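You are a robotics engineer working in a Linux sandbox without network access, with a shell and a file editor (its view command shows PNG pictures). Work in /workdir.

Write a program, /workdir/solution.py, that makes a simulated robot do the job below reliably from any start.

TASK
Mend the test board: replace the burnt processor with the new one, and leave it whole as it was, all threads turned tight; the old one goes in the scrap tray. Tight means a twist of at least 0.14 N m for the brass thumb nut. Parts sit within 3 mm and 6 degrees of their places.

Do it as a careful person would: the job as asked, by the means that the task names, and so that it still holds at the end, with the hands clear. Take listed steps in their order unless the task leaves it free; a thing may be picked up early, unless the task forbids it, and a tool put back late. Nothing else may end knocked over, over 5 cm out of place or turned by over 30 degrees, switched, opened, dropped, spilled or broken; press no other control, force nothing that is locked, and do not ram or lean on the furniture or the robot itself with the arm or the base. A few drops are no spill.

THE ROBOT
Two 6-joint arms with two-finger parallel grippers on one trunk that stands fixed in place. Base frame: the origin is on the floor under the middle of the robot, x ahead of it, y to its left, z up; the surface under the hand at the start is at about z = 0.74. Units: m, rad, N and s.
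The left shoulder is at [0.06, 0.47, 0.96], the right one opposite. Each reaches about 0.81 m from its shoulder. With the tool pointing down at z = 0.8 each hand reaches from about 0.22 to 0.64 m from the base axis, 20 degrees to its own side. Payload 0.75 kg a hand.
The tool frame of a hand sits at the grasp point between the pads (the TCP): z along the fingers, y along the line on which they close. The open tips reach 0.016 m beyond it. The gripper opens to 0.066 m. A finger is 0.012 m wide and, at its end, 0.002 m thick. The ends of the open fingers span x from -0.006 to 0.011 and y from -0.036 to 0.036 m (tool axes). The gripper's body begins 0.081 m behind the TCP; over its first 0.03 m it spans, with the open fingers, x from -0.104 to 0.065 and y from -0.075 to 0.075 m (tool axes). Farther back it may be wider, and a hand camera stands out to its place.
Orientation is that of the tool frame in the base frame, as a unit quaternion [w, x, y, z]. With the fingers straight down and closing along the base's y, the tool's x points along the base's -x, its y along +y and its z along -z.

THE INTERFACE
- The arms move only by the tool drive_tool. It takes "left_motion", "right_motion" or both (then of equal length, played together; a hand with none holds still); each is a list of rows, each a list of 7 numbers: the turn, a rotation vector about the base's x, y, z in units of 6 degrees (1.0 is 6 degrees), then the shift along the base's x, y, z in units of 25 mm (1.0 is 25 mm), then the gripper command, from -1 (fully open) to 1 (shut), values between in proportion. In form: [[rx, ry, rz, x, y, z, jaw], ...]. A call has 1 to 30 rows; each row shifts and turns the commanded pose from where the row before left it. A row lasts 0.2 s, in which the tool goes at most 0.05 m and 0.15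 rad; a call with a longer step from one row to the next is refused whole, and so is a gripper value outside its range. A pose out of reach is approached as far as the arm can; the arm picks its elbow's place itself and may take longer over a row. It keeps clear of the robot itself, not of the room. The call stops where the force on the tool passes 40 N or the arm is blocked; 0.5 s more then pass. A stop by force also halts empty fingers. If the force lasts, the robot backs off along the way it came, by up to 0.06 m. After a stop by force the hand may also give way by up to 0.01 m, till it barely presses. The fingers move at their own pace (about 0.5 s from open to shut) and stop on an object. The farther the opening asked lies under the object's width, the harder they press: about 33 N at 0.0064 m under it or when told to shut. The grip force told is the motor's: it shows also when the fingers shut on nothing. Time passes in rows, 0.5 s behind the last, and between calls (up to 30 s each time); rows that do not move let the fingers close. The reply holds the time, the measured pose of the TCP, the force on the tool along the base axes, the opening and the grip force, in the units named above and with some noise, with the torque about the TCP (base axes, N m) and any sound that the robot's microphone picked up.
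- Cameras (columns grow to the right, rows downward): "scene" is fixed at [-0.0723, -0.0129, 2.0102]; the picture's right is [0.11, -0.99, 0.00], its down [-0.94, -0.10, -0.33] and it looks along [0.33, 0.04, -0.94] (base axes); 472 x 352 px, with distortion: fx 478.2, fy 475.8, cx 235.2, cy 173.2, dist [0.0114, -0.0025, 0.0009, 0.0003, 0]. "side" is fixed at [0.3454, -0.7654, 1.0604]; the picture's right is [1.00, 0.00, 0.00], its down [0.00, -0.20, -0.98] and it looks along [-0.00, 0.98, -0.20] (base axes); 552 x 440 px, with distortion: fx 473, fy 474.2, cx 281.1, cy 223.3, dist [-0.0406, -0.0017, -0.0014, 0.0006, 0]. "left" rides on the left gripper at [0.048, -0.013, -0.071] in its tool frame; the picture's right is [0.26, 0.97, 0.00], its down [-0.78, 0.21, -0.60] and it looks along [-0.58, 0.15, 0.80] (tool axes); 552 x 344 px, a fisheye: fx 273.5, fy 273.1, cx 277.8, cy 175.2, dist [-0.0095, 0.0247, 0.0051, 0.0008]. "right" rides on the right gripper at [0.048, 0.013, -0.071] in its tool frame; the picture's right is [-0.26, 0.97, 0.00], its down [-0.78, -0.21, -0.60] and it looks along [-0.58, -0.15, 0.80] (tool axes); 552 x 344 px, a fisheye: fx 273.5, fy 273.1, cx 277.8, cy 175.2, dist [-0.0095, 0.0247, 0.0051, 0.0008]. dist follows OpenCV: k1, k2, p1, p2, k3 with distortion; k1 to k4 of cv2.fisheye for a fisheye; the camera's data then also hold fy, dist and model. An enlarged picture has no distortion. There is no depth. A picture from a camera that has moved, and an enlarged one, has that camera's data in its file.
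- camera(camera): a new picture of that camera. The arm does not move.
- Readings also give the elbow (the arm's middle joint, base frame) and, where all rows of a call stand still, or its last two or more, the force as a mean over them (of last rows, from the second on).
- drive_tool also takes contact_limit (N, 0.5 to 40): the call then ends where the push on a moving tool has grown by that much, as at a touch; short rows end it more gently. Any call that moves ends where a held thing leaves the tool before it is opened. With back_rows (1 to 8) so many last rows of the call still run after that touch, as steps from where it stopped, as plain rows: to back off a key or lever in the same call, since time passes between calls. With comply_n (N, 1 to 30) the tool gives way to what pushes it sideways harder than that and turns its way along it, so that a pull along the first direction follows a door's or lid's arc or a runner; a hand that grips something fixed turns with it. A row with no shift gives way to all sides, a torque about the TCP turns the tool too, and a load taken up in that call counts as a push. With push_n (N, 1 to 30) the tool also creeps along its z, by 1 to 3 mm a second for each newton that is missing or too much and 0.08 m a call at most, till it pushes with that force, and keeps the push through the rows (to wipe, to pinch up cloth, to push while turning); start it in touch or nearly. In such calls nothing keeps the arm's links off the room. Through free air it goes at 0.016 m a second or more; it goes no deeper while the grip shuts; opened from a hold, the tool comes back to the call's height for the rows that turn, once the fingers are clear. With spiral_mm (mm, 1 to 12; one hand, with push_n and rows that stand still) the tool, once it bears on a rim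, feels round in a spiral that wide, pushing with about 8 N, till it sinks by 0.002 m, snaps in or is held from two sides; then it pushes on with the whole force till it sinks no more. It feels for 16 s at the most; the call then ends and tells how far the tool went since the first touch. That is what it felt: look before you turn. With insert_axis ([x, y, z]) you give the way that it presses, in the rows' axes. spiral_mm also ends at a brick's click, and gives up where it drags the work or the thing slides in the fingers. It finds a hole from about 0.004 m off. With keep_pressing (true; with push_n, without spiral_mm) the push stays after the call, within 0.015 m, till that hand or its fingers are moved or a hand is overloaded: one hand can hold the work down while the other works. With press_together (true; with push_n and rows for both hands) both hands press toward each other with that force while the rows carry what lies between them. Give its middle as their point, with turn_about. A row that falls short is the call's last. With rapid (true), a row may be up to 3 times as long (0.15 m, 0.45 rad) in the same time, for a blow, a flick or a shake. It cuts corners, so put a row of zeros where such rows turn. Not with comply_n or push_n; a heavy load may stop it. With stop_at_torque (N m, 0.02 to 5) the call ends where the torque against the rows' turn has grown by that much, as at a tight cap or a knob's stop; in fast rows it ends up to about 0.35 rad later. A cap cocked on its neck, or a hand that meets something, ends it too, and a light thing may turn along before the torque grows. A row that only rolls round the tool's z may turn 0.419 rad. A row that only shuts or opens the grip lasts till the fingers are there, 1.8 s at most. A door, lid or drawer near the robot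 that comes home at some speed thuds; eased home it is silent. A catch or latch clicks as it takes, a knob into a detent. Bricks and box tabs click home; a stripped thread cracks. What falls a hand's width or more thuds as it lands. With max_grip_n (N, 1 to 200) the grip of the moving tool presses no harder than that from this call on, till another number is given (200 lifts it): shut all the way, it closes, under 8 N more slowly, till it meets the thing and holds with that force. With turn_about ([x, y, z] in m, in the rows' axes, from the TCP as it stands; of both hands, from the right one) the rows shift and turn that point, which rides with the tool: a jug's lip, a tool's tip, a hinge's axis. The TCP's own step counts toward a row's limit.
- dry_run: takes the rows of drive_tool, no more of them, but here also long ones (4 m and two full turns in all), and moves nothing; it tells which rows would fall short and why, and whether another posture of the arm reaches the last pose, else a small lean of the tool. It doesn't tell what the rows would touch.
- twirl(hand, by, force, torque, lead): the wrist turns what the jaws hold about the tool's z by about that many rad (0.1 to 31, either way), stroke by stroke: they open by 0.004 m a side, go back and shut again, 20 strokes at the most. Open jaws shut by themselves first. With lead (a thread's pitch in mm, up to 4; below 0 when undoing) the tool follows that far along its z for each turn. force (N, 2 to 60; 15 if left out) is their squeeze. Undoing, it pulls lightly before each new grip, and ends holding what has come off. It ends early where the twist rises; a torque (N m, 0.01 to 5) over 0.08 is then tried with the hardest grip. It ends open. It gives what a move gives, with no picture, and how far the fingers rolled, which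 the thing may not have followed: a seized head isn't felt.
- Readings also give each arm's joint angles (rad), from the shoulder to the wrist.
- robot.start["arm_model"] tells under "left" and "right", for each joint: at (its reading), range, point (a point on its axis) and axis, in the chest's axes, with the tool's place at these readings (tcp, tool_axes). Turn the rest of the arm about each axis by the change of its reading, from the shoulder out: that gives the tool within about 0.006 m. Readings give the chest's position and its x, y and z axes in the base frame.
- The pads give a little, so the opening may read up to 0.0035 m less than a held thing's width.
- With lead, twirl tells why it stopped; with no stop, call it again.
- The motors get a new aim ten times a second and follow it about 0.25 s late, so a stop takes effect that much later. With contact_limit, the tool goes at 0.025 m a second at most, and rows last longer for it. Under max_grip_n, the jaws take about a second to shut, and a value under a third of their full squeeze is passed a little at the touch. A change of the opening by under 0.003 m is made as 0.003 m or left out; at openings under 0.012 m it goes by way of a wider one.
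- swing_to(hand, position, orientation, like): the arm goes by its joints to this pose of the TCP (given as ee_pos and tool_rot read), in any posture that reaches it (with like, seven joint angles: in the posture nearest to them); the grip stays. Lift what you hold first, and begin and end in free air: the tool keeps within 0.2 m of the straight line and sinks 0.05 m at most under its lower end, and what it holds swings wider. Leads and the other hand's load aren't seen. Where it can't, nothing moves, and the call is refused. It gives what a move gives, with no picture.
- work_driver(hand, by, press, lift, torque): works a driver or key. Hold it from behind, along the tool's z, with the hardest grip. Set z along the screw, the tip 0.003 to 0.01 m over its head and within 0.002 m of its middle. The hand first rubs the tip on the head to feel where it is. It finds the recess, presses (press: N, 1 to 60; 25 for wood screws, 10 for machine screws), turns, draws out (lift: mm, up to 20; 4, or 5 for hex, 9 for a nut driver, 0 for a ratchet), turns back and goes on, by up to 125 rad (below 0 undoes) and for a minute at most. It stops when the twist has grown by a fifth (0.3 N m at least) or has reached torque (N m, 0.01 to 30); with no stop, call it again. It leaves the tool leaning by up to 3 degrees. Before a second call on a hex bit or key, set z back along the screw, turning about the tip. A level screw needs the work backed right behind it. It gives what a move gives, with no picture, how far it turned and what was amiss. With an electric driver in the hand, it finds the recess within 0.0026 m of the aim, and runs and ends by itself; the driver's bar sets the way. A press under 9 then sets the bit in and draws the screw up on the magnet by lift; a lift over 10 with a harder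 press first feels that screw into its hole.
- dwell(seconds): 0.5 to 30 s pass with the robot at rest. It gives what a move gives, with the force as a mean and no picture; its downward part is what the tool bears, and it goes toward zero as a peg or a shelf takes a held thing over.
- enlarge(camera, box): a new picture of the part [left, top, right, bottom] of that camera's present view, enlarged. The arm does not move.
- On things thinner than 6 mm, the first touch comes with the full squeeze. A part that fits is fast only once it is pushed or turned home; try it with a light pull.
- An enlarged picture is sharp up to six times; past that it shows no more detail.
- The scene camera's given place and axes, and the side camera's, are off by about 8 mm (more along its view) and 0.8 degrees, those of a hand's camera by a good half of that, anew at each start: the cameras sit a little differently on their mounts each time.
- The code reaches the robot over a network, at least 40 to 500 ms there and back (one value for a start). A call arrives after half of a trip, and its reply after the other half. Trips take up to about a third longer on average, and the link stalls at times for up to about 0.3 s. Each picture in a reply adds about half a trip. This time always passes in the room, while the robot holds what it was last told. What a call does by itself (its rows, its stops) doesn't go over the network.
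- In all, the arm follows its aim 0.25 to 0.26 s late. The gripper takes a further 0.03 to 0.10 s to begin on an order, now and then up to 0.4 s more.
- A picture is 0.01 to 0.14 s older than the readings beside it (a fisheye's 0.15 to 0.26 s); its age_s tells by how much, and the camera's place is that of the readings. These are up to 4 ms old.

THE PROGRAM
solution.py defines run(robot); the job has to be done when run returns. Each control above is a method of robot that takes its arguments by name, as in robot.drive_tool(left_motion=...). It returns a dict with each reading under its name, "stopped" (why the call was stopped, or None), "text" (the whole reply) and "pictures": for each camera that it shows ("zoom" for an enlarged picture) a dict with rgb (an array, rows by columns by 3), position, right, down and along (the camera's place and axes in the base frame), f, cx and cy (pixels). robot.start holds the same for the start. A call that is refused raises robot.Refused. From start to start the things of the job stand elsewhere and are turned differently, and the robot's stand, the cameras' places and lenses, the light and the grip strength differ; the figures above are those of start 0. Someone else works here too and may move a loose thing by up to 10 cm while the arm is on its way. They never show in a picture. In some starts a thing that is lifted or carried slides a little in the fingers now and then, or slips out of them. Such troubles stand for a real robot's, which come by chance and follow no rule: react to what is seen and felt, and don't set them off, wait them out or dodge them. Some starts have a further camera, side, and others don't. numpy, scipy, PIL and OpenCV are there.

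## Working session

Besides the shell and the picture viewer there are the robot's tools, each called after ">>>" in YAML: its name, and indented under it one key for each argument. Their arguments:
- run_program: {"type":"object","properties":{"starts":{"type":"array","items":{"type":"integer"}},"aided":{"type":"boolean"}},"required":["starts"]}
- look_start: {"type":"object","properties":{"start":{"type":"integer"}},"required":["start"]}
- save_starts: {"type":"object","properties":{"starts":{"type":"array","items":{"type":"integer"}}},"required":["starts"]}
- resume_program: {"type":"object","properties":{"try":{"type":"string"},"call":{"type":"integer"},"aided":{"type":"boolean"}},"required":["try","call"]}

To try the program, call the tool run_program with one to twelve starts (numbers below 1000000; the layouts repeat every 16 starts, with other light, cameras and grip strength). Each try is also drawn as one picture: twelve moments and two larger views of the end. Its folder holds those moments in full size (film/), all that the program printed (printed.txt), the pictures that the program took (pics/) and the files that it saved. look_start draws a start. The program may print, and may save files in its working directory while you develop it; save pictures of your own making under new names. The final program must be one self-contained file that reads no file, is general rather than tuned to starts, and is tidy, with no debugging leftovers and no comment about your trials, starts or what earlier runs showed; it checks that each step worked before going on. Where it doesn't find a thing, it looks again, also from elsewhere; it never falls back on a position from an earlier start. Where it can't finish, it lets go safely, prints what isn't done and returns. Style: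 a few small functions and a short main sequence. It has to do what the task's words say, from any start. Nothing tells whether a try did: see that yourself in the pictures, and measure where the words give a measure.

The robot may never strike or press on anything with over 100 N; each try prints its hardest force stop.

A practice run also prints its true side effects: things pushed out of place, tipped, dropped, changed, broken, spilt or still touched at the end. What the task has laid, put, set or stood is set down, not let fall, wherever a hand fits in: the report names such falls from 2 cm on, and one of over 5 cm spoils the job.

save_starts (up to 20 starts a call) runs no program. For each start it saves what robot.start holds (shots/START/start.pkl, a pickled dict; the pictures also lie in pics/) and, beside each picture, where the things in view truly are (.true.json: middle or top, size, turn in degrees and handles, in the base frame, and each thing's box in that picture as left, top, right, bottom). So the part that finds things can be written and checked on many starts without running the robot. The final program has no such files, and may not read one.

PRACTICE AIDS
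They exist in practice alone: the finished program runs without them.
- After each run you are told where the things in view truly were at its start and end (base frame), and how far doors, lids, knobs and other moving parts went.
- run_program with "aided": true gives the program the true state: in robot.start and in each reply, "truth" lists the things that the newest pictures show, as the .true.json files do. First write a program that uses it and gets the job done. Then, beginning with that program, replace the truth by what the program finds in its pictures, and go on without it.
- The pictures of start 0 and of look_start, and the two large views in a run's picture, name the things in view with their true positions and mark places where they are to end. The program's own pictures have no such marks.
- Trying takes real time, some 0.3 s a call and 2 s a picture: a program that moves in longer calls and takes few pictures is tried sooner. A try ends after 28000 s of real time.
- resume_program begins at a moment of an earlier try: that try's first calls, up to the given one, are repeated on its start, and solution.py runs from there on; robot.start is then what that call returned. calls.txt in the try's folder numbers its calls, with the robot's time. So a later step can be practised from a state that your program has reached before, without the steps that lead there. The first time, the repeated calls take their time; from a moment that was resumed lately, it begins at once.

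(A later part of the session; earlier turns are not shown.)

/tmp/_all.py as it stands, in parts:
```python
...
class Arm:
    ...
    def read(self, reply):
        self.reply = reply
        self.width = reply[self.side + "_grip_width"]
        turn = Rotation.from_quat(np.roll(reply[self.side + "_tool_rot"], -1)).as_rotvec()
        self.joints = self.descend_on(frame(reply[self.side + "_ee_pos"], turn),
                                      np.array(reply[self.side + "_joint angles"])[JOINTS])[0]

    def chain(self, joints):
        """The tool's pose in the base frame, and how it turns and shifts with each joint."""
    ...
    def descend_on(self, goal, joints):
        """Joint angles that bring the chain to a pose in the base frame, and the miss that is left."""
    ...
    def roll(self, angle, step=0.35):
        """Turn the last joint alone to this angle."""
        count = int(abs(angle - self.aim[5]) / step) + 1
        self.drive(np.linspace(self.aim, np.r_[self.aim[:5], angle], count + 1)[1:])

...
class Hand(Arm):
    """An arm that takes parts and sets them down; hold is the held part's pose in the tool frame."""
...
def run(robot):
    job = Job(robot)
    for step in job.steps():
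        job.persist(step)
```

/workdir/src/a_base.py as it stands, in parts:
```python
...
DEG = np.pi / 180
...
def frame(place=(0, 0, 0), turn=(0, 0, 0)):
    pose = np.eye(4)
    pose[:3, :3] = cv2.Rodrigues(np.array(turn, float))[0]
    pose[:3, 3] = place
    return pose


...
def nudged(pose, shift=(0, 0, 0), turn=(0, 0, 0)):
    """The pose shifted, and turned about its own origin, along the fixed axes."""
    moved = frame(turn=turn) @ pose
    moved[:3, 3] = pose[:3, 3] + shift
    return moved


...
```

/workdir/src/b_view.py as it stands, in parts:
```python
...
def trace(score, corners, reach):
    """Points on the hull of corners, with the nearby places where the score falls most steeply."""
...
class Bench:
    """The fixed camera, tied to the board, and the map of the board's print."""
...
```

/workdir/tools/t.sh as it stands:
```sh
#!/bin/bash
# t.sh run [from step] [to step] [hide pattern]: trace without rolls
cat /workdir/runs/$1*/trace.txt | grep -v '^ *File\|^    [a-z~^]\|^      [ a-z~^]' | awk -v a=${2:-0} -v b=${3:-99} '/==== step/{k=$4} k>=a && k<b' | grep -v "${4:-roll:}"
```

```bash
cd /workdir; cat > tools/s.sh <<'E'
#!/bin/bash
# s.sh run: steps and troubles of each start
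for r in /workdir/runs/$1*; do echo "== ${r##*/}"; grep "====\|RECOVER" $r/trace.txt | cut -c1-75 | tr '\n' ';' | sed 's/==== step/s/g; s/#### RECOVER/!/g; s/  */ /g'; echo; done
E
chmod +x tools/s.sh; tools/s.sh 044; tools/t.sh 044_start6 1 3 zzz | cut -c1-200 | grep -v "fit:" | head -150
```

```text
== 044_start10
 0 s 0; 30 s 1; 177 s 2; 344 s 3; 397 s 4; 474 ! the burnt processor is not as it should be; 587 s 5; 643 s 6; 682 ! the clamp bar is not as it should be; 776 s 7; 823 ! something is in the way at the left nut;1022 s 8;1148 ! the fingers missed the right nut;1190 ! stopped in row 9 (left hand): the held thing left the too;1210 ! the left hand is held back;1439 s 9;1521 ! the fingers missed the right nut;1560 ! stopped in row 2 (left hand): the held thing left the too;1619 s 10;1690 s 11;1754 ! stopped in row 2 (left hand): the held thing left the too;1821 ! stopped in row 2 (left hand): the held thing left the too;1886 ! the fingers missed the right nut;1936 ! stopped in row 2 (left hand): the held thing left the too;1982 ! stopped in row 7 (left hand): the held thing left the too;2025 ! stopped in row 2 (left hand): the held thing left the too; tr(f's {k}'); job.persist(step);
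== 044_start12
 0 s 0; 31 s 1; 176 s 2; 335 s 3; 383 s 4; 409 ! the fingers missed the burnt processor; 473 s 5; 600 s 6; 669 s 7; 817 s 8; 971 s 9;1035 s 10;1096 s 11;1158 s 12;
== 044_start13
 0 s 0; 30 s 1; 166 s 2; 322 s 3; 371 ! something is in the way at the finned block; 405 s 4; 462 s 5; 517 s 6; 522 ! there is no room for the finned block; 524 ! there is no room for the finned block; 526 ! there is no room for the finned block; 528 ! there is no room for the finned block; 530 ! there is no room for the finned block; 532 ! there is no room for the finned block; tr(f's {k}'); job.persist(step);
== 044_start2
 0 s 0; 31 s 1; 170 s 2; 316 s 3; 367 s 4; 398 ! the fingers missed the burnt processor; 463 s 5; 518 s 6; 580 s 7; 727 s 8; 743 ! the right nut is not as it should be;1004 s 9;1082 s 10;1137 s 11;1199 s 12;
== 044_start4
 0 s 0; 31 s 1; 170 s 2; 317 ! stopped in row 14 (left hand): the held thing left the to; 330 s 3; 378 s 4; 411 ! the burnt processor slipped from the fingers; 421 s 5; 533 s 6; 600 s 7; 769 s 8; 822 ! the left arm does not reach its goal; 879 ! the left arm does not reach its goal; 934 ! the left arm does not reach its goal; 990 ! the left arm does not reach its goal;1031 ! stopped in row 1 (left hand): the force on the tool passe;1045 ! the right nut is not as it should be; tr(f's {k}'); job.persist(step);
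== 044_start6
 0 s 0; 31 s 1; 178 ! the left hand is held back; 202 ! the left hand is held back; 268 s 2; 340 ! stopped in row 12 (right hand): the held thing left the t; 389 ! stopped in row 25 (right hand): the held thing left the t; 433 ! stopped in row 5 (right hand): the held thing left the to; 478 ! stopped in row 26 (right hand): the held thing left the t; 527 ! stopped in row 14 (right hand): the held thing left the t; 567 ! stopped in row 25 (right hand): the held thing left the t; tr(f's {k}'); job.persist(step);
  31 ==== step 1
  32 find: left nut [ 1.1 61.1 38. ] y-0.0 t0.0 T:(0,60,38 y0 t0) (0,-60,38 y0 t0)
  33 set_aside: left nut [-97.  145.5   0. ] y-0.0 t0.0
  58 sink: -0.4,1.1,17.6 -1.0,1.9,13.9 -0.3,1.0,10.8 0.6,-0.9,9.4 -0.2,0.0,5.7 -0.3,0.1,5.0 -0.0,-0.2,5.0 0.3,-0.6,4.3 0.1,-0.2,0.3 F1.5
  58 lower: l [-0.1 59.6 65.5] y145.4 t177.9 F[-11.6  11.7   1.5] w35.9 g0.0 off [ 0.1 -0.2  0.3]
  71 close_on: l [-1.6 60.7 69.7] y145.5 t178.0 F[ 14.4 -15.3   3.9] w20.3 g33.0
  71 regrip: z38.84
  73 roll: q2.89 lag -7 T-0.01 z70.9 w20.3
  75 lifts: False l [-1.3 60.9 70.9] y117.4 t178.0 F[ 11.1 -11.2   2.4] w20.3 g33.6
  91 trim: missed [ 1.2 -1.2 -1.3]
  93 close_on: l [ 2.4 57.6 65. ] y145.6 t177.1 F[-2.8  3.1  1. ] w20.0 g33.5
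  93 regrip: z39.54
  95 roll: q2.89 lag -8 T-0.05 z65.1 w20.0
  97 lifts: False l [ 0.4 57.  65.1] y117.5 t177.0 F[-14.7  15.3  -0.5] w20.0 g33.2
 114 close_on: l [-0.2 60.  65.4] y145.5 t178.0 F[ 4.  -3.8  0.1] w20.3 g32.9
 114 regrip: z40.06
 116 roll: q2.90 lag -2 T0.01 z66.0 w20.0
 118 lifts: False l [-0.5 59.8 66.1] y117.9 t178.2 F[ 15.4 -15.9   2.3] w20.0 g32.8
 131 close_on: l [-0.8 60.1 62.8] y145.4 t178.0 F[ 12.2 -14.4   0.1] w20.0 g32.6
 131 regrip: z40.88
 133 roll: q2.89 lag -11 T-0.02 z63.7 w20.0
 135 lifts: False l [-1.3 60.4 63.6] y117.6 t177.9 F[-7.3 10.1  0.7] w20.0 g32.8
 147 close_on: l [ 0.3 59.8 66.3] y145.6 t177.7 F[-10.8  11.1  -0.5] w20.3 g33.0
 147 regrip: z41.63
 149 roll: q2.90 lag -4 T-0.02 z67.3 w20.0
 151 lifts: False l [-0.4 59.4 67.2] y117.5 t177.6 F[ 11.8 -13.4   3.9] w20.0 g32.8
 163 close_on: l [ 2.  58.6 74.1] y145.5 t177.2 F[-1.9  2.7 -0.1] w20.0 g33.0
 163 regrip: z42.29
 165 roll: q2.89 lag -12 T-0.02 z74.8 w20.0
 167 lifts: False l [ 0.3 57.8 74.7] y116.9 t177.1 F[ 13.3 -16.1   4.5] w20.0 g33.3
 178    xx trim: the left hand is held back
 178    xx regrip: the left hand is held back
 178 #### RECOVER the left hand is held back
 186 find: left nut [ 0.7 61.  43. ] y-0.0 t0.0 T:(0,60,42 y192 t0) (0,-60,38 y0 t0)
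 187 set_aside: left nut [-97.  145.5   0. ] y-0.0 t0.0
 202    xx trim: the left hand is held back
 202 #### RECOVER the left hand is held back
 210 find: left nut [ 1.  61.  42.7] y0.6 t0.0 T:(0,60,42 y192 t0) (0,-60,38 y0 t0)
 211 set_aside: left nut [-97.  145.5   0. ] y-0.0 t0.0
 235 sink: -0.5,-0.1,15.2 -0.2,-0.2,13.8 -0.6,0.3,9.6 -0.0,-0.3,9.2 0.1,-0.6,7.9 0.3,-0.7,5.6 -0.4,-0.2,2.0 -0.2,-0.1,1.0 F2.8
 235 lower: l [-0.  59.6 71.1] y145.5 t177.7 F[ 2.9 -4.   2.8] w36.2 g0.1 off [-0.2 -0.1  1. ]
 246 close_on: l [ 0.4 59.2 75. ] y145.4 t177.5 F[ 2.9 -2.9  0.3] w20.0 g33.2
 246 regrip: z43.59
 248 roll: q2.89 lag -7 T-0.05 z78.2 w20.0
 249 lifts: True l [ 1.1 58.8 82.9] y117.3 t177.4 F[ 1.5 -1.1 -6.2] w20.0 g32.9
 251 check_hold: [-0.1  1.  33.8] tilt [ 1.  -2.7]
 254 locate: FAILED
 255 check_hold: [-0.   1.  33.7] tilt [ 0.9 -2.9]
 257 check_hold: [ 0.   1.2 33.8] tilt [ 0.4 -3.4]
 265 sink: 0.4,-2.6,13.4 0.7,-2.8,12.9 0.5,-2.2,12.2 0.5,-2.5,10.5 0.6,-1.2,7.7 0.5,-0.7,6.5 0.4,-0.8,6.3 0.6,-1.1,6.3 F12.5
 265 lower: l [-97.2 144.3  34.1] y116.8 t176.5 F[ 1.4 -2.1 12.5] w20.0 g33.3 off [ 0.6 -1.1  0.3]
 268 ==== step 2
 273 find: right nut [  1.  -59.5  38. ] y-0.0 t0.0 T:(-93,144,0 y164 t0) (0,-60,38 y0 t0)
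 274 set_aside: right nut [-119.5 -136.5    0. ] y-0.0 t0.0
 290 calibrate: right [-0.8  0.1 -0.5  1.2 -1.   5.8] [-12.7   3.7  -0.4   0.    0.4   0. ]
 314 sink: -0.3,0.4,16.1 0.2,0.4,14.2 -0.2,0.2,12.4 -0.0,0.4,10.2 0.1,0.5,8.2 0.4,-0.8,6.3 -0.7,-1.3,3.1 0.2,-0.3,1.2 0.6,-0.2,-0.2 F2.6
 314 lower: r [ -0.2 -61.5  64.1] y-156.9 t179.2 F[0.3 0.3 2.6] w35.9 g0.1 off [ 0.6 -0.2 -0.2]
 323 close_on: r [ -0.4 -61.   64.9] y-156.9 t179.2 F[7.3 8.3 0.2] w20.3 g33.8
 323 regrip: z38.28
 325 roll: q2.85 lag -51 T0.45 z64.5 w20.3
 327 lifts: False r [  0.1 -60.3  64.5] y-126.6 t179.3 F[ 5.2  3.8 -0.2] w20.0 g32.9
 338 close_on: r [ -2.3 -61.6  61.1] y-157.1 t179.3 F[ 7.1  7.  -0.7] w20.0 g33.2
 338 regrip: z38.58
 339    !! [drive_tool] stopped in row 12 (right hand): the held thing left the tool; the commanded pose is now th
 340    xx drive: stopped in row 12 (right hand): the held thing left the tool; the commanded pose is now the measured one
 340    xx roll: stopped in row 12 (right hand): the held thing left the tool; the commanded pose is now the measured one
 340 #### RECOVER stopped in row 12 (right hand): the held thing left the tool; the commanded pose is now the measured
 348 find: right nut [  0.2 -59.5  39.5] y-0.0 t0.0 T:(-93,144,0 y164 t0) (0,-60,37 y175 t0)
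 349 set_aside: right nut [-118. -138.    0.] y-0.0 t0.0
 376 sink: -0.2,-0.7,15.9 -0.2,-0.6,15.0 0.2,-0.3,13.6 -0.2,-0.9,8.7 0.6,-0.1,7.2 1.1,0.0,5.5 0.0,0.0,2.4 -0.6,-0.2,1.0 -0.9,1.1,-1.0 F3.3
 376 lower: r [ -1.8 -60.3  62.8] y-157.0 t178.6 F[-2.5 -1.2  3.3] w35.9 g0.1 off [-0.9  1.1 -1. ]
 387 close_on: r [ -1.2 -61.   63.4] y-156.8 t179.1 F[-5.2 -3.9 -0.3] w20.5 g32.9
 387 regrip: z37.77
 388    !! [drive_tool] stopped in row 25 (right hand): the held thing left the tool; the commanded pose is now th
 389    xx drive: stopped in row 25 (right hand): the held thing left the tool; the commanded pose is now the measured one
 389    xx roll: stopped in row 25 (right hand): the held thing left the tool; the commanded pose is now the measured one
 389 #### RECOVER stopped in row 25 (right hand): the held thing left the tool; the commanded pose is now the measured
 397 find: right nut [  0.5 -59.5  38.7] y-0.0 t0.0 T:(-93,144,0 y164 t0) (0,-60,37 y104 t0)
 398 set_aside: right nut [-119.5 -138.     0. ] y-0.0 t0.0
 419 sink: -0.4,-1.0,15.3 -0.5,-1.2,12.6 -0.7,-1.2,9.1 0.3,1.0,7.6 -0.5,0.1,4.3 -0.1,-0.1,3.9 -0.0,-0.0,3.8 -0.3,-0.3,2.1 -0.9,-0.7,-2.5 F1.7
 419 lower: r [ -1.9 -62.1  61.2] y-157.0 t179.0 F[ -9.1 -10.8   1.7] w35.9 g0.0 off [-0.9 -0.7 -2.5]
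 430 close_on: r [ -1.  -61.3  62.5] y-156.9 t179.0 F[6.  5.5 0.6] w20.3 g32.7
 430 regrip: z37.63
 432    !! [drive_tool] stopped in row 5 (right hand): the held thing left the tool; the commanded pose is now the
 433    xx drive: stopped in row 5 (right hand): the held thing left the tool; the commanded pose is now the measured one
 433    xx roll: stopped in row 5 (right hand): the held thing left the tool; the commanded pose is now the measured one
 433 #### RECOVER stopped in row 5 (right hand): the held thing left the tool; the commanded pose is now the measured 
 442 find: right nut [  0.7 -59.5  38.6] y-0.0 t0.0 T:(-93,144,0 y164 t0) (0,-60,37 y193 t0)
 443 set_aside: right nut [-118.  -136.5    0. ] y-0.0 t0.0
 467 sink: 0.6,-0.2,16.8 0.0,-0.9,15.0 -0.2,-1.1,11.0 -0.6,0.5,9.4 -0.7,0.3,7.1 1.1,0.2,5.7 0.2,-0.7,2.9 -0.9,-0.9,0.1 F2.6
 467 lower: r [ -1.9 -62.3  64.2] y-157.0 t179.2 F[-3.7 -4.4  2.6] w35.9 g0.1 off [-0.9 -0.9  0.1]
 476 close_on: r [ -2.2 -61.9  64. ] y-156.9 t179.3 F[-5.1 -5.1 -0.4] w20.0 g33.2
 476 regrip: z38.07
 477    !! [drive_tool] stopped in row 26 (right hand): the held thing left the tool; the commanded pose is now th
 478    xx drive: stopped in row 26 (right hand): the held thing left the tool; the commanded pose is now the measured one
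 478    xx roll: stopped in row 26 (right hand): the held thing left the tool; the commanded pose is now the measured one
 478 #### RECOVER stopped in row 26 (right hand): the held thing left the tool; the commanded pose is now the measured
 486 find: right nut [  0.5 -59.5  39. ] y-0.0 t0.0 T:(-93,144,0 y164 t0) (0,-60,37 y104 t0)
 487 set_aside: right nut [-116.5 -136.5    0. ] y-0.0 t0.0
 513 sink: -0.3,-0.9,16.9 -0.7,-1.2,14.2 0.2,-0.6,10.8 0.3,-0.4,9.9 0.4,-0.5,8.5 -0.3,0.7,6.5 -0.1,1.1,4.5 -0.6,-0.7,-0.3 F1.9
 513 lower: r [ -1.6 -62.1  63.7] y-156.9 t179.2 F[-7.9 -7.1  1.9] w35.9 g0.1 off [-0.6 -0.7 -0.3]
 525 close_on: r [ -2.5 -61.4  61.9] y-156.8 t179.1 F[ 9.2  8.1 -1. ] w20.0 g33.4
 525 regrip: z37.84
 526    !! [drive_tool] stopped in row 14 (right hand): the held thing left the tool; the commanded pose is now th
 527    xx drive: stopped in row 14 (right hand): the held thing left the tool; the commanded pose is now the measured one
 527    xx roll: stopped in row 14 (right hand): the held thing left the tool; the commanded pose is now the measured one
 527 #### RECOVER stopped in row 14 (right hand): the held thing left the tool; the commanded pose is now the measured
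 535 find: right nut [  1.3 -59.5  38.8] y-0.0 t0.0 T:(-93,144,0 y164 t0) (0,-60,38 y226 t0)
 536 set_aside: right nut [-119.5 -138.     0. ] y-0.0 t0.0
 556 sink: -1.0,-0.6,11.9 -0.3,0.1,10.7 -0.2,0.3,9.2 0.2,0.3,8.2 -0.3,-0.2,5.2 -1.0,-0.6,2.9 0.4,-0.1,-0.5 F3.7
 556 lower: r [ -0.6 -61.5  63.6] y-157.1 t179.1 F[3.1 2.8 3.7] w35.9 g0.0 off [ 0.4 -0.1 -0.5]
 565 close_on: r [ -1.9 -61.6  63.5] y-156.7 t179.1 F[7.3 7.3 1.3] w20.5 g33.0
 565 regrip: z37.90
 566    !! [drive_tool] stopped in row 25 (right hand): the held thing left the tool; the commanded pose is now th
 567    xx drive: stopped in row 25 (right hand): the held thing left the tool; the commanded pose is now the measured one
 567    xx roll: stopped in row 25 (right hand): the held thing left the tool; the commanded pose is now the measured one
 567 #### RECOVER stopped in row 25 (right hand): the held thing left the tool; the commanded pose is now the measured
 571 Traceback (most recent call last):
<run_path>.Trouble: stopped in row 25 (right hand): the held thing left the tool; the commanded pose is now the measured one
```

```bash
cd /workdir; cat tools/l.py; python3 - <<'E'
import pickle,numpy as np
d=pickle.load(open('/workdir/shots/6/start.pkl','rb'))
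for s in ('left','right'):
    m=d['arm_model'][s]; print(s, {k:np.round(v,3).tolist() for k,v in m.items()})
E
python3 tools/l.py 044_start6 left 147 180
```

```text
import sys,pickle,numpy as np
np.set_printoptions(precision=3,suppress=True,linewidth=200)
L=pickle.load(open(f'/workdir/runs/{sys.argv[1]}/log.pkl','rb')); s=sys.argv[2]
for n,name,kw,r in L:
    if int(sys.argv[3])<=n<=int(sys.argv[4]) and s+'_ee_pos' in r:
        rows=np.array(kw.get(s+'_motion',[[0]*7]))
        print(n,name[:5],len(rows),np.round(rows[:,:6].sum(0)*[6,6,6,25,25,25],1),r[s+'_ee_pos'],r[s+'_force'],np.array(r[s+'_joint angles'])[[0,1,3,4,5,6]],r[s+'_grip_width'])
147 drive 1 [0. 0. 0. 0. 0. 0.] [0.4602, 0.0158, 0.8112] [-10.8, 11.1, -0.5] [ 0.831  1.056  0.668  0.058  1.325 -2.899] 0.0203
148 drive 30 [-12.   37.5 282.1   0.    0.    0. ] [0.4591, 0.0157, 0.812] [-10.1, 11.2, 0.7] [0.833 1.049 0.682 0.056 1.318 2.061] 0.0203
149 drive 5 [-2.   6.2 47.  -0.   0.  -0. ] [0.4594, 0.0156, 0.8122] [-15.4, 17.3, -0.2] [0.833 1.051 0.675 0.056 1.321 2.896] 0.02
150 drive 1 [-0.6 -0.9 -0.3  0.4 -0.7 17.4] [0.4595, 0.0157, 0.8124] [14.6, -15.1, -8.2] [0.833 1.052 0.672 0.054 1.325 2.897] 0.02
151 drive 1 [  0.6   0.9   0.3  -0.4   0.7 -17.4] [0.4597, 0.0154, 0.8121] [11.8, -13.4, 3.9] [0.833 1.054 0.67  0.056 1.325 2.897] 0.02
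152 drive 1 [-0.  -0.  -0.  -0.5 -0.2  1.4] [0.4596, 0.0155, 0.8121] [-5.6, 6.4, -0.4] [0.831 1.052 0.672 0.056 1.323 2.897] 0.02
153 drive 1 [0. 0. 0. 0. 0. 0.] [0.4596, 0.0149, 0.8124] [2.0, -2.0, -1.1] [0.831 1.052 0.672 0.059 1.323 2.897] 0.0362
154 drive 17 [  14.2  -44.  -329.1   -0.    -0.     0. ] [0.46, 0.0137, 0.8139] [10.1, -10.0, -1.1] [ 0.833  1.052  0.667  0.058  1.323 -2.896] 0.0362
155 swing 1 [0 0 0 0 0 0] [0.4599, 0.0139, 0.8139] [-1.9, 2.5, -1.7] [ 0.833  1.052  0.668  0.058  1.323 -2.896] 0.0362
158 drive 1 [ 0.1  0.1  0.  -0.3  0.4 -0. ] [0.46, 0.0138, 0.8142] [-1.1, 1.7, -1.6] [ 0.833  1.052  0.668  0.058  1.323 -2.896] 0.0362
159 drive 1 [ 0.5 -0.1 -0.1  0.2  1.7 -0.2] [0.4606, 0.0148, 0.8144] [1.8, -3.3, -1.7] [ 0.833  1.052  0.667  0.052  1.323 -2.896] 0.0362
160 drive 1 [ 0.2  0.1 -0.1 -0.4  0.8 -0.1] [0.4593, 0.0165, 0.8152] [-9.2, 10.4, -0.6] [ 0.833  1.051  0.665  0.051  1.339 -2.896] 0.0362
161 drive 1 [-0.2 -0.2 -0.   0.8 -0.8  0.1] [0.46, 0.0157, 0.8178] [-10.3, 13.4, -0.9] [ 0.833  1.051  0.658  0.051  1.342 -2.896] 0.0362
162 drive 1 [-0.4 -0.4 -0.   1.2 -1.6  4.3] [0.4616, 0.0141, 0.8191] [8.1, -8.2, -1.1] [ 0.833  1.051  0.653  0.051  1.335 -2.896] 0.0362
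163 drive 1 [0. 0. 0. 0. 0. 0.] [0.462, 0.0146, 0.8191] [-1.9, 2.7, -0.1] [ 0.833  1.051  0.654  0.049  1.335 -2.896] 0.02
164 drive 30 [-15.3  37.6 281.8   0.    0.    0. ] [0.4585, 0.0135, 0.8197] [0.4, -0.9, 2.0] [0.836 1.047 0.658 0.051 1.342 2.063] 0.02
165 drive 5 [-2.5  6.3 47.  -0.   0.  -0. ] [0.4605, 0.0136, 0.8198] [12.2, -14.7, 4.3] [0.834 1.049 0.654 0.047 1.337 2.889] 0.02
166 drive 1 [-0.6 -0.8 -0.8  0.  -1.8 17.9] [0.4602, 0.0141, 0.8202] [2.8, -3.7, -13.5] [0.834 1.045 0.658 0.047 1.339 2.889] 0.02
167 drive 1 [  0.6   0.8   0.8  -0.    1.8 -17.9] [0.4605, 0.0138, 0.8198] [13.3, -16.1, 4.5] [0.834 1.044 0.663 0.051 1.33  2.889] 0.02
168 drive 1 [-0.  -0.  -0.1 -1.2 -0.5  1.8] [0.4605, 0.0138, 0.8199] [11.8, -12.8, 1.0] [0.834 1.044 0.665 0.051 1.33  2.889] 0.02
169 drive 1 [0. 0. 0. 0. 0. 0.] [0.4604, 0.0139, 0.82] [-1.3, 1.3, -1.5] [0.834 1.042 0.667 0.051 1.33  2.897] 0.0362
170 drive 17 [  17.9  -44.2 -328.9   -0.    -0.     0. ] [0.4606, 0.0134, 0.8195] [11.1, -11.8, -0.6] [ 0.834  1.044  0.667  0.051  1.325 -2.896] 0.0362
171 swing 1 [0 0 0 0 0 0] [0.4606, 0.0135, 0.8196] [-3.4, 2.9, -1.4] [ 0.834  1.042  0.668  0.051  1.325 -2.894] 0.0362
174 drive 1 [  1.4   1.8  -0.1  -1.1   5.5 -18. ] [0.4593, 0.0161, 0.8117] [-5.0, 5.4, 2.4] [ 0.833  1.066  0.646  0.052  1.349 -2.896] 0.0362
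175 drive 1 [-1.8 -1.6 -0.1  3.9 -4.  24.9] [0.4609, 0.0139, 0.8177] [17.0, -19.4, -3.5] [ 0.833  1.063  0.634  0.056  1.354 -2.899] 0.0362
176 drive 1 [ 0.2 -0.4 -0.3 -0.8 -0.8 -0.3] [0.4611, 0.014, 0.8172] [20.2, -21.1, -4.1] [ 0.833  1.059  0.644  0.054  1.344 -2.904] 0.0362
177 drive 1 [  1.5   2.    0.8  -3.1   5.  -24.6] [0.4572, 0.0174, 0.8071] [7.2, -8.8, 0.1] [ 0.833  1.061  0.672  0.058  1.333 -2.901] 0.0362
178 drive 1 [ 0.   0.  -0.3 -3.4 -0.4  5.6] [0.4534, 0.0217, 0.7986] [18.8, -19.8, -4.2] [ 0.833  1.061  0.7    0.058  1.326 -2.899] 0.0362
179 drive 1 [ 1.2  1.1 -0.  -4.6  4.9 -8.9] [0.4501, 0.0254, 0.7953] [15.2, -15.9, -3.4] [ 0.833  1.061  0.712  0.056  1.335 -2.897] 0.0362
180 drive 1 [0. 0. 0. 0. 0. 0.] [0.4491, 0.0259, 0.7951] [-0.2, -0.3, -4.0] [ 0.833  1.059  0.716  0.059  1.339 -2.899] 0.051Traceback (most recent call last):
  File "<stdin>", line 4, in <module>
    return _wrapfunc(a, 'round', decimals=decimals, out=out)
    return _wrapit(obj, method, *args, **kwds)
    result = getattr(arr, method)(*args, **kwds)
numpy._core._exceptions._UFuncOutputCastingError: Cannot cast ufunc 'multiply' output from dtype('float64') to dtype('bool') with casting rule 'same_kind'
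```

```bash
cd /workdir; tools/t.sh 044_start10 8 10 zzz | cut -c1-170 | grep -v "fit:" | head -120
```

```text
1022 ==== step 8
1026 find: right nut [-155.   138.2    0. ] y-1.8 t0.0 T:(0,60,38 y261 t0) (-155,137,0 y16 t0)
1027 find: right nut [-155.   138.2    0. ] y-1.8 t0.0 T:(0,60,38 y261 t0) (-155,137,0 y16 t0)
1028 set_aside: right nut [-155.5   96.     0. ] y-0.0 t0.0
1031 locate: FAILED
1037 locate: FAILED
1052 sink: 0.2,-0.3,16.8 -0.3,-0.7,14.7 -0.5,-0.5,12.3 -0.3,0.8,10.8 -0.6,1.1,8.5 1.0,-0.2,7.1 0.5,-0.5,4.5 -0.2,-0.0,2.8 -0.7,0.3,0.8 F5.3
1052 lower: l [-156.   137.5   26.4] y-1.4 t179.5 F[-0.4  0.   5.3] w35.1 g0.1 off [-0.7  0.3  0.8]
1053 close_on: l [-156.1  137.5   25.8] y-1.3 t179.5 F[0.  1.3 5.4] w20.0 g33.2
1055 check_hold: [-1.1 -0.  26.7] tilt [0.7 0.3]
1059 check_hold: [-1.1 -0.  26.7] tilt [0.5 0.3]
1060 roll: q2.89 lag -6 T-0.01 z86.9 w20.0
1064 check_hold: [-1.   0.  26.7] tilt [0.2 0. ]
1082 sink: -1.5,1.6,11.7 -0.6,0.3,10.8 -0.5,-0.2,9.8 -0.6,-0.1,8.4 -1.1,-0.6,6.4 -1.0,-0.7,6.0 -0.1,-1.4,5.2 -0.1,-1.5,5.2 F11.8
1082 lower: l [ -1.8 -59.9  70.5] y121.7 t172.1 F[-3.5  4.  11.8] w20.0 g33.0 off [-0.1 -1.5 -0.8]
1083 roll: q-2.89 lag 14 T0.01 z66.4 w20.3
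1085 lifts: False l [ -0.9 -59.9  66.4] y149.5 t171.7 F[  9.5 -10.6   6.7] w20.3 g33.5
1095 close_on: l [ -0.3 -61.1  73.7] y121.8 t171.7 F[-1.   1.2  2.2] w20.3 g32.9
1095 regrip: z42.71
1096 roll: q1.46 lag 13 T0.11 z72.4 w20.5
1097 roll: q0.01 lag 10 T0.07 z72.0 w20.0
1098 roll: q-1.44 lag 11 T-0.02 z72.3 w20.5
1099 roll: q-2.89 lag 8 T0.02 z71.9 w20.3
1113 close_on: l [ -0.6 -60.3  68. ] y122.0 t172.3 F[ 8.9 -8.8 -0.1] w20.5 g32.9
1113 regrip: z41.70
1114 roll: q1.45 lag 4 T0.04 z67.5 w21.1
1115 roll: q0.01 lag 10 T0.05 z67.9 w20.0
1116 roll: q-1.44 lag 13 T-0.01 z67.9 w21.1
1117 roll: q-2.89 lag 5 T0.05 z67.9 w20.3
1132 close_on: l [ -0.3 -60.5  69.5] y121.8 t172.6 F[ 14.1 -14.2   2.7] w20.3 g33.2
1132 regrip: z40.78
1133 roll: q1.46 lag 7 T0.09 z69.5 w20.5
1134 roll: q0.01 lag 11 T0.04 z69.0 w20.0
1135 roll: q-1.44 lag 10 T0.01 z69.4 w20.8
1136 roll: q-2.89 lag 9 T0.0 z69.8 w20.3
1148    xx close_on: the fingers missed the right nut
1148    xx regrip: the fingers missed the right nut
1148 #### RECOVER the fingers missed the right nut
1157 find: right nut [  1.6 -59.6  40. ] y-0.0 t0.0 T:(0,60,38 y261 t0) (0,-60,40 y250 t0)
1177 sink: -1.5,1.6,12.3 -0.8,0.3,10.6 -0.5,0.0,10.5 -1.2,0.8,7.8 0.3,-0.5,4.3 -0.5,0.8,-0.1 F0.6
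1177 lower: l [ -2.2 -58.5  66.7] y121.7 t172.6 F[ 1.8 -1.7  0.6] w35.9 g0.2 off [-0.5  0.8 -0.1]
1188 close_on: l [  0.7 -60.3  72.4] y149.5 t172.5 F[-1.5  2.3  0.1] w20.0 g33.3
1188 regrip: z39.59
1189    !! [drive_tool] stopped in row 9 (left hand): the held thing left the tool; the commanded pose is now the 
1190    xx drive: stopped in row 9 (left hand): the held thing left the tool; the commanded pose is now the measured one
1190    xx roll: stopped in row 9 (left hand): the held thing left the tool; the commanded pose is now the measured one
1190 #### RECOVER stopped in row 9 (left hand): the held thing left the tool; the commanded pose is now the measured o
1198 find: right nut [  1.4 -59.7  40.5] y-0.0 t0.0 T:(0,60,38 y261 t0) (0,-60,40 y-82 t0)
1210    xx trim: the left hand is held back
1210 #### RECOVER the left hand is held back
1218 find: right nut [  1.4 -59.6  41.2] y0.9 t0.0 T:(0,60,38 y261 t0) (0,-60,40 y-82 t0)
1243 sink: -1.3,1.1,15.2 -1.9,1.8,9.0 -0.7,0.5,7.0 0.1,-0.6,4.6 0.4,-1.0,4.2 0.8,-1.1,2.4 -1.4,1.2,-5.1 F1.5
1243 lower: l [ -3.1 -58.2  64.1] y121.5 t173.0 F[-1.7  2.2  1.5] w35.9 g0.1 off [-1.4  1.2 -5.1]
1254 close_on: l [ -2.  -59.   66.7] y149.4 t173.1 F[-10.3  12.1  -0.2] w20.5 g32.9
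1254 regrip: z41.06
1256 roll: q2.89 lag -9 T-0.06 z68.5 w20.3
1258 lifts: False l [ -1.6 -58.7  68.7] y121.6 t172.9 F[-10.9  11.2   0.8] w20.3 g33.0
1270 close_on: l [ -2.2 -58.8  65.1] y149.4 t172.9 F[ 9.  -9.3  1.2] w20.3 g32.5
1270 regrip: z41.39
1272 roll: q2.89 lag -12 T-0.02 z65.8 w20.3
1274 lifts: False l [ -1.9 -58.4  67.1] y121.6 t173.0 F[-15.5  16.1  -0.4] w20.3 g32.9
1285 close_on: l [ -1.6 -59.2  69.1] y149.2 t173.0 F[-7.   8.2  0.6] w20.3 g33.2
1285 regrip: z42.42
1287 roll: q2.89 lag -6 T-0.05 z70.4 w20.3
1289 lifts: False l [ -1.5 -58.6  70.3] y121.8 t172.6 F[ 2.  -2.  -0.4] w20.0 g33.1
1301 close_on: l [ -1.4 -59.2  70.5] y149.1 t173.3 F[-15.2  15.2  -0.1] w20.3 g33.4
1301 regrip: z42.79
1303 roll: q2.89 lag -14 T-0.08 z72.4 w20.3
1304 lifts: True l [ -1.6 -58.9  77. ] y121.2 t172.7 F[ 15.9 -18.4  -4.5] w20.3 g33.4
1306 check_hold: [-2.   1.  29.3] tilt [ 7.  -3.3]
1310 check_hold: [-2.2  1.3 29.5] tilt [ 7.2 -4. ]
1311 roll: q2.89 lag -6 T0.02 z85.6 w20.3
1315 check_hold: [-2.1  1.2 29.5] tilt [ 7.  -3.7]
1330 sink: -2.7,2.9,6.9 -2.6,2.4,7.0 -0.8,1.2,6.6 -0.9,1.2,6.6 -0.8,1.2,6.6 -0.8,1.2,6.5 -0.8,1.2,6.5 F15.1
1330 lower: l [ -2.2 -57.9  74. ] y120.7 t172.2 F[ 1.6 -2.5 15.1] w20.3 g33.0 off [-0.8  1.2  0.5]
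1331 roll: q-2.89 lag 6 T0.01 z69.3 w20.3
1333 lifts: False l [ -2.8 -59.   69.9] y148.4 t172.8 F[-18.2  21.4   9.1] w20.0 g32.9
1346 close_on: l [ -1.3 -58.6  71.9] y122.0 t173.3 F[ 2.6 -2.4  0. ] w20.3 g32.7
1346 regrip: z42.54
1347 roll: q1.46 lag 12 T0.03 z72.0 w20.5
1348 roll: q0.01 lag 13 T0.03 z73.2 w20.0
1349 roll: q-1.44 lag 6 T0.03 z73.6 w20.3
1350 roll: q-2.89 lag 8 T0.02 z73.7 w20.0
1364 close_on: l [ -0.9 -59.6  67.9] y122.0 t172.9 F[-6.7  7.   0.5] w20.3 g32.8
1364 regrip: z41.39
1365 roll: q1.46 lag 11 T-0.01 z67.8 w21.1
1366 roll: q0.01 lag 12 T0.0 z68.3 w20.0
1367 roll: q-1.44 lag 11 T-0.01 z67.6 w21.1
1368 roll: q-2.89 lag 6 T0.07 z67.5 w20.3
1378 close_on: l [ -0.4 -60.1  73.1] y121.6 t172.8 F[-13.2  14.5  -0.2] w20.3 g33.3
1378 regrip: z40.53
1379 roll: q1.46 lag 14 T0.04 z71.6 w20.5
1380 roll: q0.01 lag 10 T0.03 z70.8 w20.0
1381 roll: q-1.44 lag 13 T0.06 z70.4 w20.5
1382 roll: q-2.89 lag 9 T0.03 z71.2 w20.3
1394 close_on: l [ -0.7 -59.4  66.5] y121.8 t172.9 F[ 0.1 -0.5  0.4] w20.0 g32.7
1394 regrip: z39.47
1395 roll: q2.59 lag 14 T0.04 z66.5 w20.3
1396 roll: q2.27 lag 11 T0.01 z66.6 w20.5
1397 roll: q1.94 lag 10 T0.06 z66.5 w20.8
1398 roll: q1.62 lag 14 T0.05 z66.5 w20.8
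1399 roll: q1.30 lag 8 T0.02 z66.3 w20.8
1400 roll: q0.97 lag 5 T0.02 z66.4 w20.8
1401 roll: q0.65 lag 8 T0.07 z66.5 w20.5
1402 roll: q0.33 lag 11 T0.0 z66.4 w20.3
1403 roll: q0.01 lag 11 T0.01 z66.2 w20.0
1404 roll: q-0.31 lag 17 T0.02 z66.1 w20.3
1405 roll: q-0.63 lag 16 T-0.02 z66.2 w20.5
1406 roll: q-0.95 lag 14 T0.04 z66.2 w20.8
1407 roll: q-1.28 lag 9 T0.04 z66.2 w20.8
1408 roll: q-1.60 lag 7 T-0.01 z66.1 w20.8
1409 roll: q-1.93 lag 5 T0.04 z66.1 w20.8
1410 roll: q-2.25 lag 3 T0.02 z66.3 w20.8
1411 roll: q-2.58 lag -1 T0.07 z66.4 w20.5
1412 roll: q-2.89 lag 7 T0.02 z66.3 w20.3
1429 close_on: l [ -2.2 -57.6  55.3] y121.8 t173.2 F[ 4.9 -5.2  0. ] w20.3 g33.5
1429 regrip: z38.73
1430 roll: q2.59 lag 17 T0.02 z55.7 w20.3
1431 roll: q2.28 lag 20 T0.08 z55.7 w20.0
1432 roll: q1.95 lag 14 T0.03 z55.9 w20.0
```

```bash
cd /workdir; python3 - <<'E'
import pickle,numpy as np
d=pickle.load(open('/workdir/shots/6/start.pkl','rb'))
for s in ('left','right'):
    m=d['arm_model'][s]; print(s, {k:np.round(np.array(v,float),3).tolist() for k,v in m.items() if not isinstance(v,(bool,str))})
L=pickle.load(open('/workdir/runs/044_start6/log.pkl','rb'))
for n,name,kw,r in L:
    if n in (175,177): print(n,kw,r['text'][:900])
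E
```

```text
left {'at': [0.943, 0.46, 0.0, 1.097, 0.001, 1.602, 0.938], 'range': [[-3.054, 3.054], [-1.815, 1.222], [0.0, 0.0], [0.035, 3.107], [-3.054, 3.054], [-1.833, 2.199], [-3.054, 3.054]], 'point': [[0.06, 0.47, -0.048], [0.06, 0.47, 0.0], [0.06, 0.47, 0.0], [0.169, 0.319, 0.242], [0.287, 0.157, 0.245], [0.346, 0.076, 0.247], [0.344, 0.078, 0.142]], 'axis': [[0.0, 0.0, -1.0], [0.81, 0.587, 0.0], [0.0, 0.0, 0.0], [0.81, 0.587, 0.0], [-0.587, 0.81, -0.015], [0.81, 0.587, -0.001], [0.011, -0.013, 1.0]], 'slides': [0.0, 0.0, 0.0, 0.0, 0.0, 0.0, 0.0], 'tcp': [0.343, 0.079, 0.047], 'tool_axes': [[-1.0, 0.005, 0.01], [0.005, 1.0, 0.013], [-0.01, 0.013, -1.0]]}
right {'at': [0.573, -0.058, 0.0, 1.788, -0.001, 1.427, 0.57], 'range': [[-3.054, 3.054], [-1.815, 1.222], [0.0, 0.0], [0.035, 3.107], [-3.054, 3.054], [-1.833, 2.199], [-3.054, 3.054]], 'point': [[0.06, -0.47, -0.048], [0.06, -0.47, 0.0], [0.06, -0.47, 0.0], [0.095, -0.447, 0.303], [0.261, -0.34, 0.271], [0.344, -0.287, 0.255], [0.343, -0.288, 0.151]], 'axis': [[0.0, 0.0, 1.0], [-0.542, 0.84, 0.0], [0.0, 0.0, 0.0], [-0.542, 0.84, 0.0], [0.83, 0.536, -0.158], [-0.542, 0.84, -0.0], [-0.012, -0.009, -1.0]], 'slides': [0.0, 0.0, 0.0, 0.0, 0.0, 0.0, 0.0], 'tcp': [0.342, -0.288, 0.056], 'tool_axes': [[-1.0, -0.002, 0.012], [-0.002, 1.0, -0.009], [-0.012, -0.009, -1.0]]}
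175 {'left_motion': [[-0.29725207374912366, -0.2632866897845642, -0.013575627388054038, 0.15617272809580474, -0.1595503094933004, 0.9946554372096461, -0.09090909090909105]]} time: 235.8
left_ee_pos: [0.4609, 0.0139, 0.8177]
left_tool_rot: [0.047, 0.957, -0.285, 0.025]
left_force: [17.0, -19.4, -3.5]
left_torque: [0.24, 0.08, -0.01]
left_grip_width: 0.0362
left_grasp_force: 0.0
left_joint angles: [0.833, 1.063, 0.0, 0.634, 0.056, 1.354, -2.899]
left_elbow: [0.256, 0.2552, 1.0541]
right_ee_pos: [0.2993, -0.5199, 1.0209]
right_tool_rot: [0.003, -0.002, 1.0, 0.0]
right_force: [-0.8, -0.4, 1.0]
right_torque: [-0.02, -0.01, 0.0]
right_grip_width: 0.0659
right_grasp_force: 0.1
right_joint angles: [-0.206, -0.372, 0.0, 2.077, 0.002, 1.433, -0.209]
right_elbow: [0.008, -0.4591, 1.261]
left joints allow a turn about the tool's z of: [0.0, -5.934]
chest position: [-0.0002, -0.0002, 0.96]
chest axes: [[1.0, 0.0, 0.0], [0.0, 1.0, 0.0], [0.0, 0.0, 1.0]]
177 {'left_motion': [[0.24778101549209625, 0.3314923575667698, 0.13741148991620986, -0.12267217361800142, 0.20150813602112128, -0.9858060045885697, -0.09090909090909105]]} time: 237.7
left_ee_pos: [0.4572, 0.0174, 0.8071]
left_tool_rot: [0.044, 0.957, -0.286, 0.018]
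left_force: [7.2, -8.8, 0.1]
left_torque: [0.25, 0.07, -0.01]
left_grip_width: 0.0362
left_grasp_force: 0.0
left_joint angles: [0.833, 1.061, 0.0, 0.672, 0.058, 1.333, -2.901]
left_elbow: [0.2559, 0.255, 1.054]
right_ee_pos: [0.2993, -0.5199, 1.0209]
right_tool_rot: [0.003, -0.002, 1.0, 0.0]
right_force: [-0.1, 0.5, 0.1]
right_torque: [0.0, -0.01, 0.01]
right_grip_width: 0.0659
right_grasp_force: 0.0
right_joint angles: [-0.206, -0.372, 0.0, 2.077, 0.002, 1.433, -0.209]
right_elbow: [0.008, -0.4591, 1.261]
left joints allow a turn about the tool's z of: [0.175, -5.934]
chest position: [-0.0002, -0.0002, 0.96]
chest axes: [[1.0, 0.0, 0.0], [0.0, 1.0, 0.0], [0.0, 0.0, 1.0]]
```

```bash
cd /workdir; cat > tools/cmd.py <<'E'
exec(open('/workdir/tools/devlib.py').read())
import sys
def series(run,side):
    class R: pass
    s=int(run.split('start')[1]); r=R(); r.start=pickle.load(open(f'/workdir/shots/{s}/start.pkl','rb')); h=Hand(r,side,Bench(r))
    L=pickle.load(open(f'/workdir/runs/{run}/log.pkl','rb')); P=None; out=[]
    for n,name,kw,rep in L:
        if name=='swing_to' and kw['hand']==side: P=frame(kw['position'],Rotation.from_quat(np.roll(kw['orientation'],-1)).as_rotvec()); rows=np.zeros((0,7))
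        elif name=='drive_tool' and side+'_motion' in kw and P is not None:
            rows=np.array(kw[side+'_motion'])
            for row in rows: P=nudged(P,row[3:6]*.025,row[:3]*6*DEG)
        else: continue
        h.read(rep); aim=h.descend_on(P,h.joints)[0]; J=h.chain(h.joints)[1]
        tau=J.T@np.r_[rep[side+'_torque'],rep[side+'_force']]
        out.append(dict(n=n,name=name,rows=rows,q=h.joints,aim=aim,tau=tau,J=J,w=h.width,z=rep[side+'_ee_pos'][2]))
    return h,out
if __name__=='__main__':
    h,S=series(sys.argv[1],sys.argv[2])
    for e in S:
        if int(sys.argv[3])<=e['n']<=int(sys.argv[4]): print(e['n'],e['name'][:2],len(e['rows']),'z%.1f'%(e['z']*1000),np.round(e['q'][1:3],3),'aim-q',np.round((e['aim']-e['q'])*1000).astype(int),'tau',e['tau'])
E
python3 tools/cmd.py 044_start6 left 135 180
```

```text
135 dr 1 z808.6 [1.06 0.68] aim-q [  2 -23 -19   0  10   4] tau [-0.72  1.3   2.69 -0.12  2.3   0.01]
136 dr 1 z808.5 [1.05 0.68] aim-q [  2 -23 -14  -2  16   5] tau [-0.43 -2.86 -5.29 -0.1  -4.41 -0.01]
137 dr 1 z808.4 [1.05 0.68] aim-q [  2 -25 -10   2   2   3] tau [-0.66  0.86  0.9  -0.1   0.43  0.02]
138 dr 17 z808.1 [1.05 0.68] aim-q [  2 -24 -12   0   5   0] tau [-0.18 -1.84 -3.7  -0.09 -3.1  -0.03]
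139 sw 0 z809.6 [1.05 0.68] aim-q [  1 -23  -8   0  -2   1] tau [ 0.49  2.03  3.19  0.09  2.39 -0.03]
142 dr 1 z811.1 [1.05 0.67] aim-q [  2  -1 -23  -4   6   4] tau [ 0.22  2.61  4.85  0.09  4.04 -0.  ]
143 dr 1 z811.3 [1.06 0.66] aim-q [  2 -26  -4   0  -2   3] tau [ 0.1   0.09 -0.68  0.01 -0.92 -0.04]
144 dr 1 z813.6 [1.06 0.66] aim-q [  1 -24  -2   2 -11   0] tau [ 0.29  1.15  1.57 -0.05  1.21 -0.04]
145 dr 1 z810.7 [1.06 0.67] aim-q [  2 -26  -8  -1  -2   1] tau [ 0.13 -1.88 -4.03 -0.   -3.52  0.  ]
146 dr 1 z811.2 [1.06 0.67] aim-q [  2 -22 -12  -2   1  -1] tau [-0.06  2.63  3.36 -0.21  2.32 -0.04]
147 dr 1 z811.2 [1.06 0.67] aim-q [  2 -24  -9   0  -2  -1] tau [ 0.48  2.33  3.66  0.16  2.81 -0.03]
148 dr 30 z812.0 [1.05 0.68] aim-q [  0 -16 -21   3   4  12] tau [ 0.19  1.76  3.43 -0.12  2.94 -0.09]
149 dr 5 z812.2 [1.05 0.68] aim-q [  0 -16 -22   5   6   4] tau [ 0.1   3.14  5.35 -0.08  4.21 -0.04]
150 dr 1 z812.4 [1.05 0.67] aim-q [  1 -52  -7   1   7   1] tau [-0.61  1.66 -2.75  0.03 -4.23  0.03]
151 dr 1 z812.1 [1.05 0.67] aim-q [  1 -20 -13   2   0   5] tau [ 0.05 -4.54 -5.13 -0.03 -3.16 -0.04]
152 dr 1 z812.1 [1.05 0.67] aim-q [  2 -23 -12   2   1   5] tau [-0.02  1.34  2.04 -0.17  1.53 -0.01]
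153 dr 1 z812.4 [1.05 0.67] aim-q [  1 -22 -13   1   4   5] tau [-0.06  0.52 -0.07 -0.14 -0.27 -0.04]
154 dr 17 z813.9 [1.05 0.66] aim-q [  1 -25  -3   0   0  -4] tau [-0.57 -1.16 -2.85 -0.05 -2.56 -0.01]
155 sw 0 z813.9 [1.05 0.67] aim-q [  2 -22 -14   0   5   2] tau [-0.13  1.32  1.12 -0.02  0.48 -0.  ]
158 dr 1 z814.2 [1.05 0.66] aim-q [  2 -25  -8   0   3   2] tau [-0.2   1.12  0.85 -0.03  0.28  0.02]
159 dr 1 z814.4 [1.05 0.67] aim-q [  1 -21 -14   0  11   1] tau [ 0.5   0.23 -0.62  0.3  -0.96  0.  ]
160 dr 1 z815.2 [1.05 0.67] aim-q [  1 -22  -9  -1   0   1] tau [-0.    2.11  3.29  0.08  2.51  0.02]
161 dr 1 z817.8 [1.05 0.66] aim-q [  1 -20  -4  -1  -8   0] tau [-0.67  2.72  4.11 -0.21  3.15 -0.02]
162 dr 1 z819.1 [1.05 0.66] aim-q [  1 -24  -7   1  -1  -1] tau [-0.4  -0.68 -2.12 -0.1  -1.99  0.01]
163 dr 1 z819.1 [1.05 0.66] aim-q [  2 -23  -8   1  -1   1] tau [-0.19  0.32  0.61 -0.06  0.45 -0.04]
164 dr 30 z819.7 [1.05 0.66] aim-q [ -3 -21  -9   1  -8   8] tau [ 0.23 -1.11 -0.62  0.09  0.01 -0.04]
165 dr 5 z819.8 [1.05 0.66] aim-q [ -1 -23  -6   2  -5  12] tau [ 0.34 -4.89 -5.51  0.04 -3.48 -0.02]
166 dr 1 z820.2 [1.05 0.66] aim-q [  1 -48 -14   1   9   1] tau [ 0.2   7.    2.63 -0.05 -1.2  -0.02]
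167 dr 1 z819.8 [1.04 0.67] aim-q [  0 -18 -15   1   3  12] tau [ 0.45 -5.19 -5.97  0.08 -3.77 -0.06]
168 dr 1 z819.9 [1.04 0.67] aim-q [  2 -24 -10   1   2  12] tau [-0.22 -2.95 -4.39 -0.16 -3.38 -0.04]
169 dr 1 z820.0 [1.04 0.67] aim-q [  2 -21 -15  -1   5   3] tau [0.05 1.14 0.89 0.07 0.36 0.03]
170 dr 17 z819.5 [1.04 0.67] aim-q [  1 -24 -11   1   6  -5] tau [-0.32 -1.67 -3.45 -0.05 -2.96 -0.01]
171 sw 0 z819.6 [1.04 0.67] aim-q [  1 -21 -16   1   7   2] tau [ 0.41  1.29  1.33  0.19  0.73 -0.02]
174 dr 1 z811.7 [1.06 0.65] aim-q [-3 -9 -6  4 -1 -5] tau [ 0.15 -0.16  1.22 -0.09  1.62 -0.04]
175 dr 1 z817.7 [1.06 0.63] aim-q [ -3 -47   7   3  -7  -4] tau [ 0.04 -1.31 -4.75 -0.01 -4.83 -0.01]
176 dr 1 z817.2 [1.06 0.64] aim-q [  0 -45   2  -3  -3  -1] tau [-0.79 -1.43 -5.39 -0.03 -5.48  0.07]
177 dr 1 z807.1 [1.06 0.68] aim-q [ -3  -7 -27   0  11   9] tau [ 0.25 -1.56 -2.61  0.02 -2.03 -0.01]
178 dr 1 z798.6 [1.06 0.7 ] aim-q [  1 -26 -35   1  17   5] tau [-0.57 -1.65 -5.46 -0.23 -5.14 -0.05]
179 dr 1 z795.3 [1.06 0.71] aim-q [  1 -26 -18   2   7   5] tau [-0.57 -1.34 -4.42  0.03 -4.1   0.04]
180 dr 1 z795.1 [1.06 0.71] aim-q [  1 -26 -19  -1   2   3] tau [ 0.2   2.07  0.9  -0.13 -0.27 -0.01]
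```

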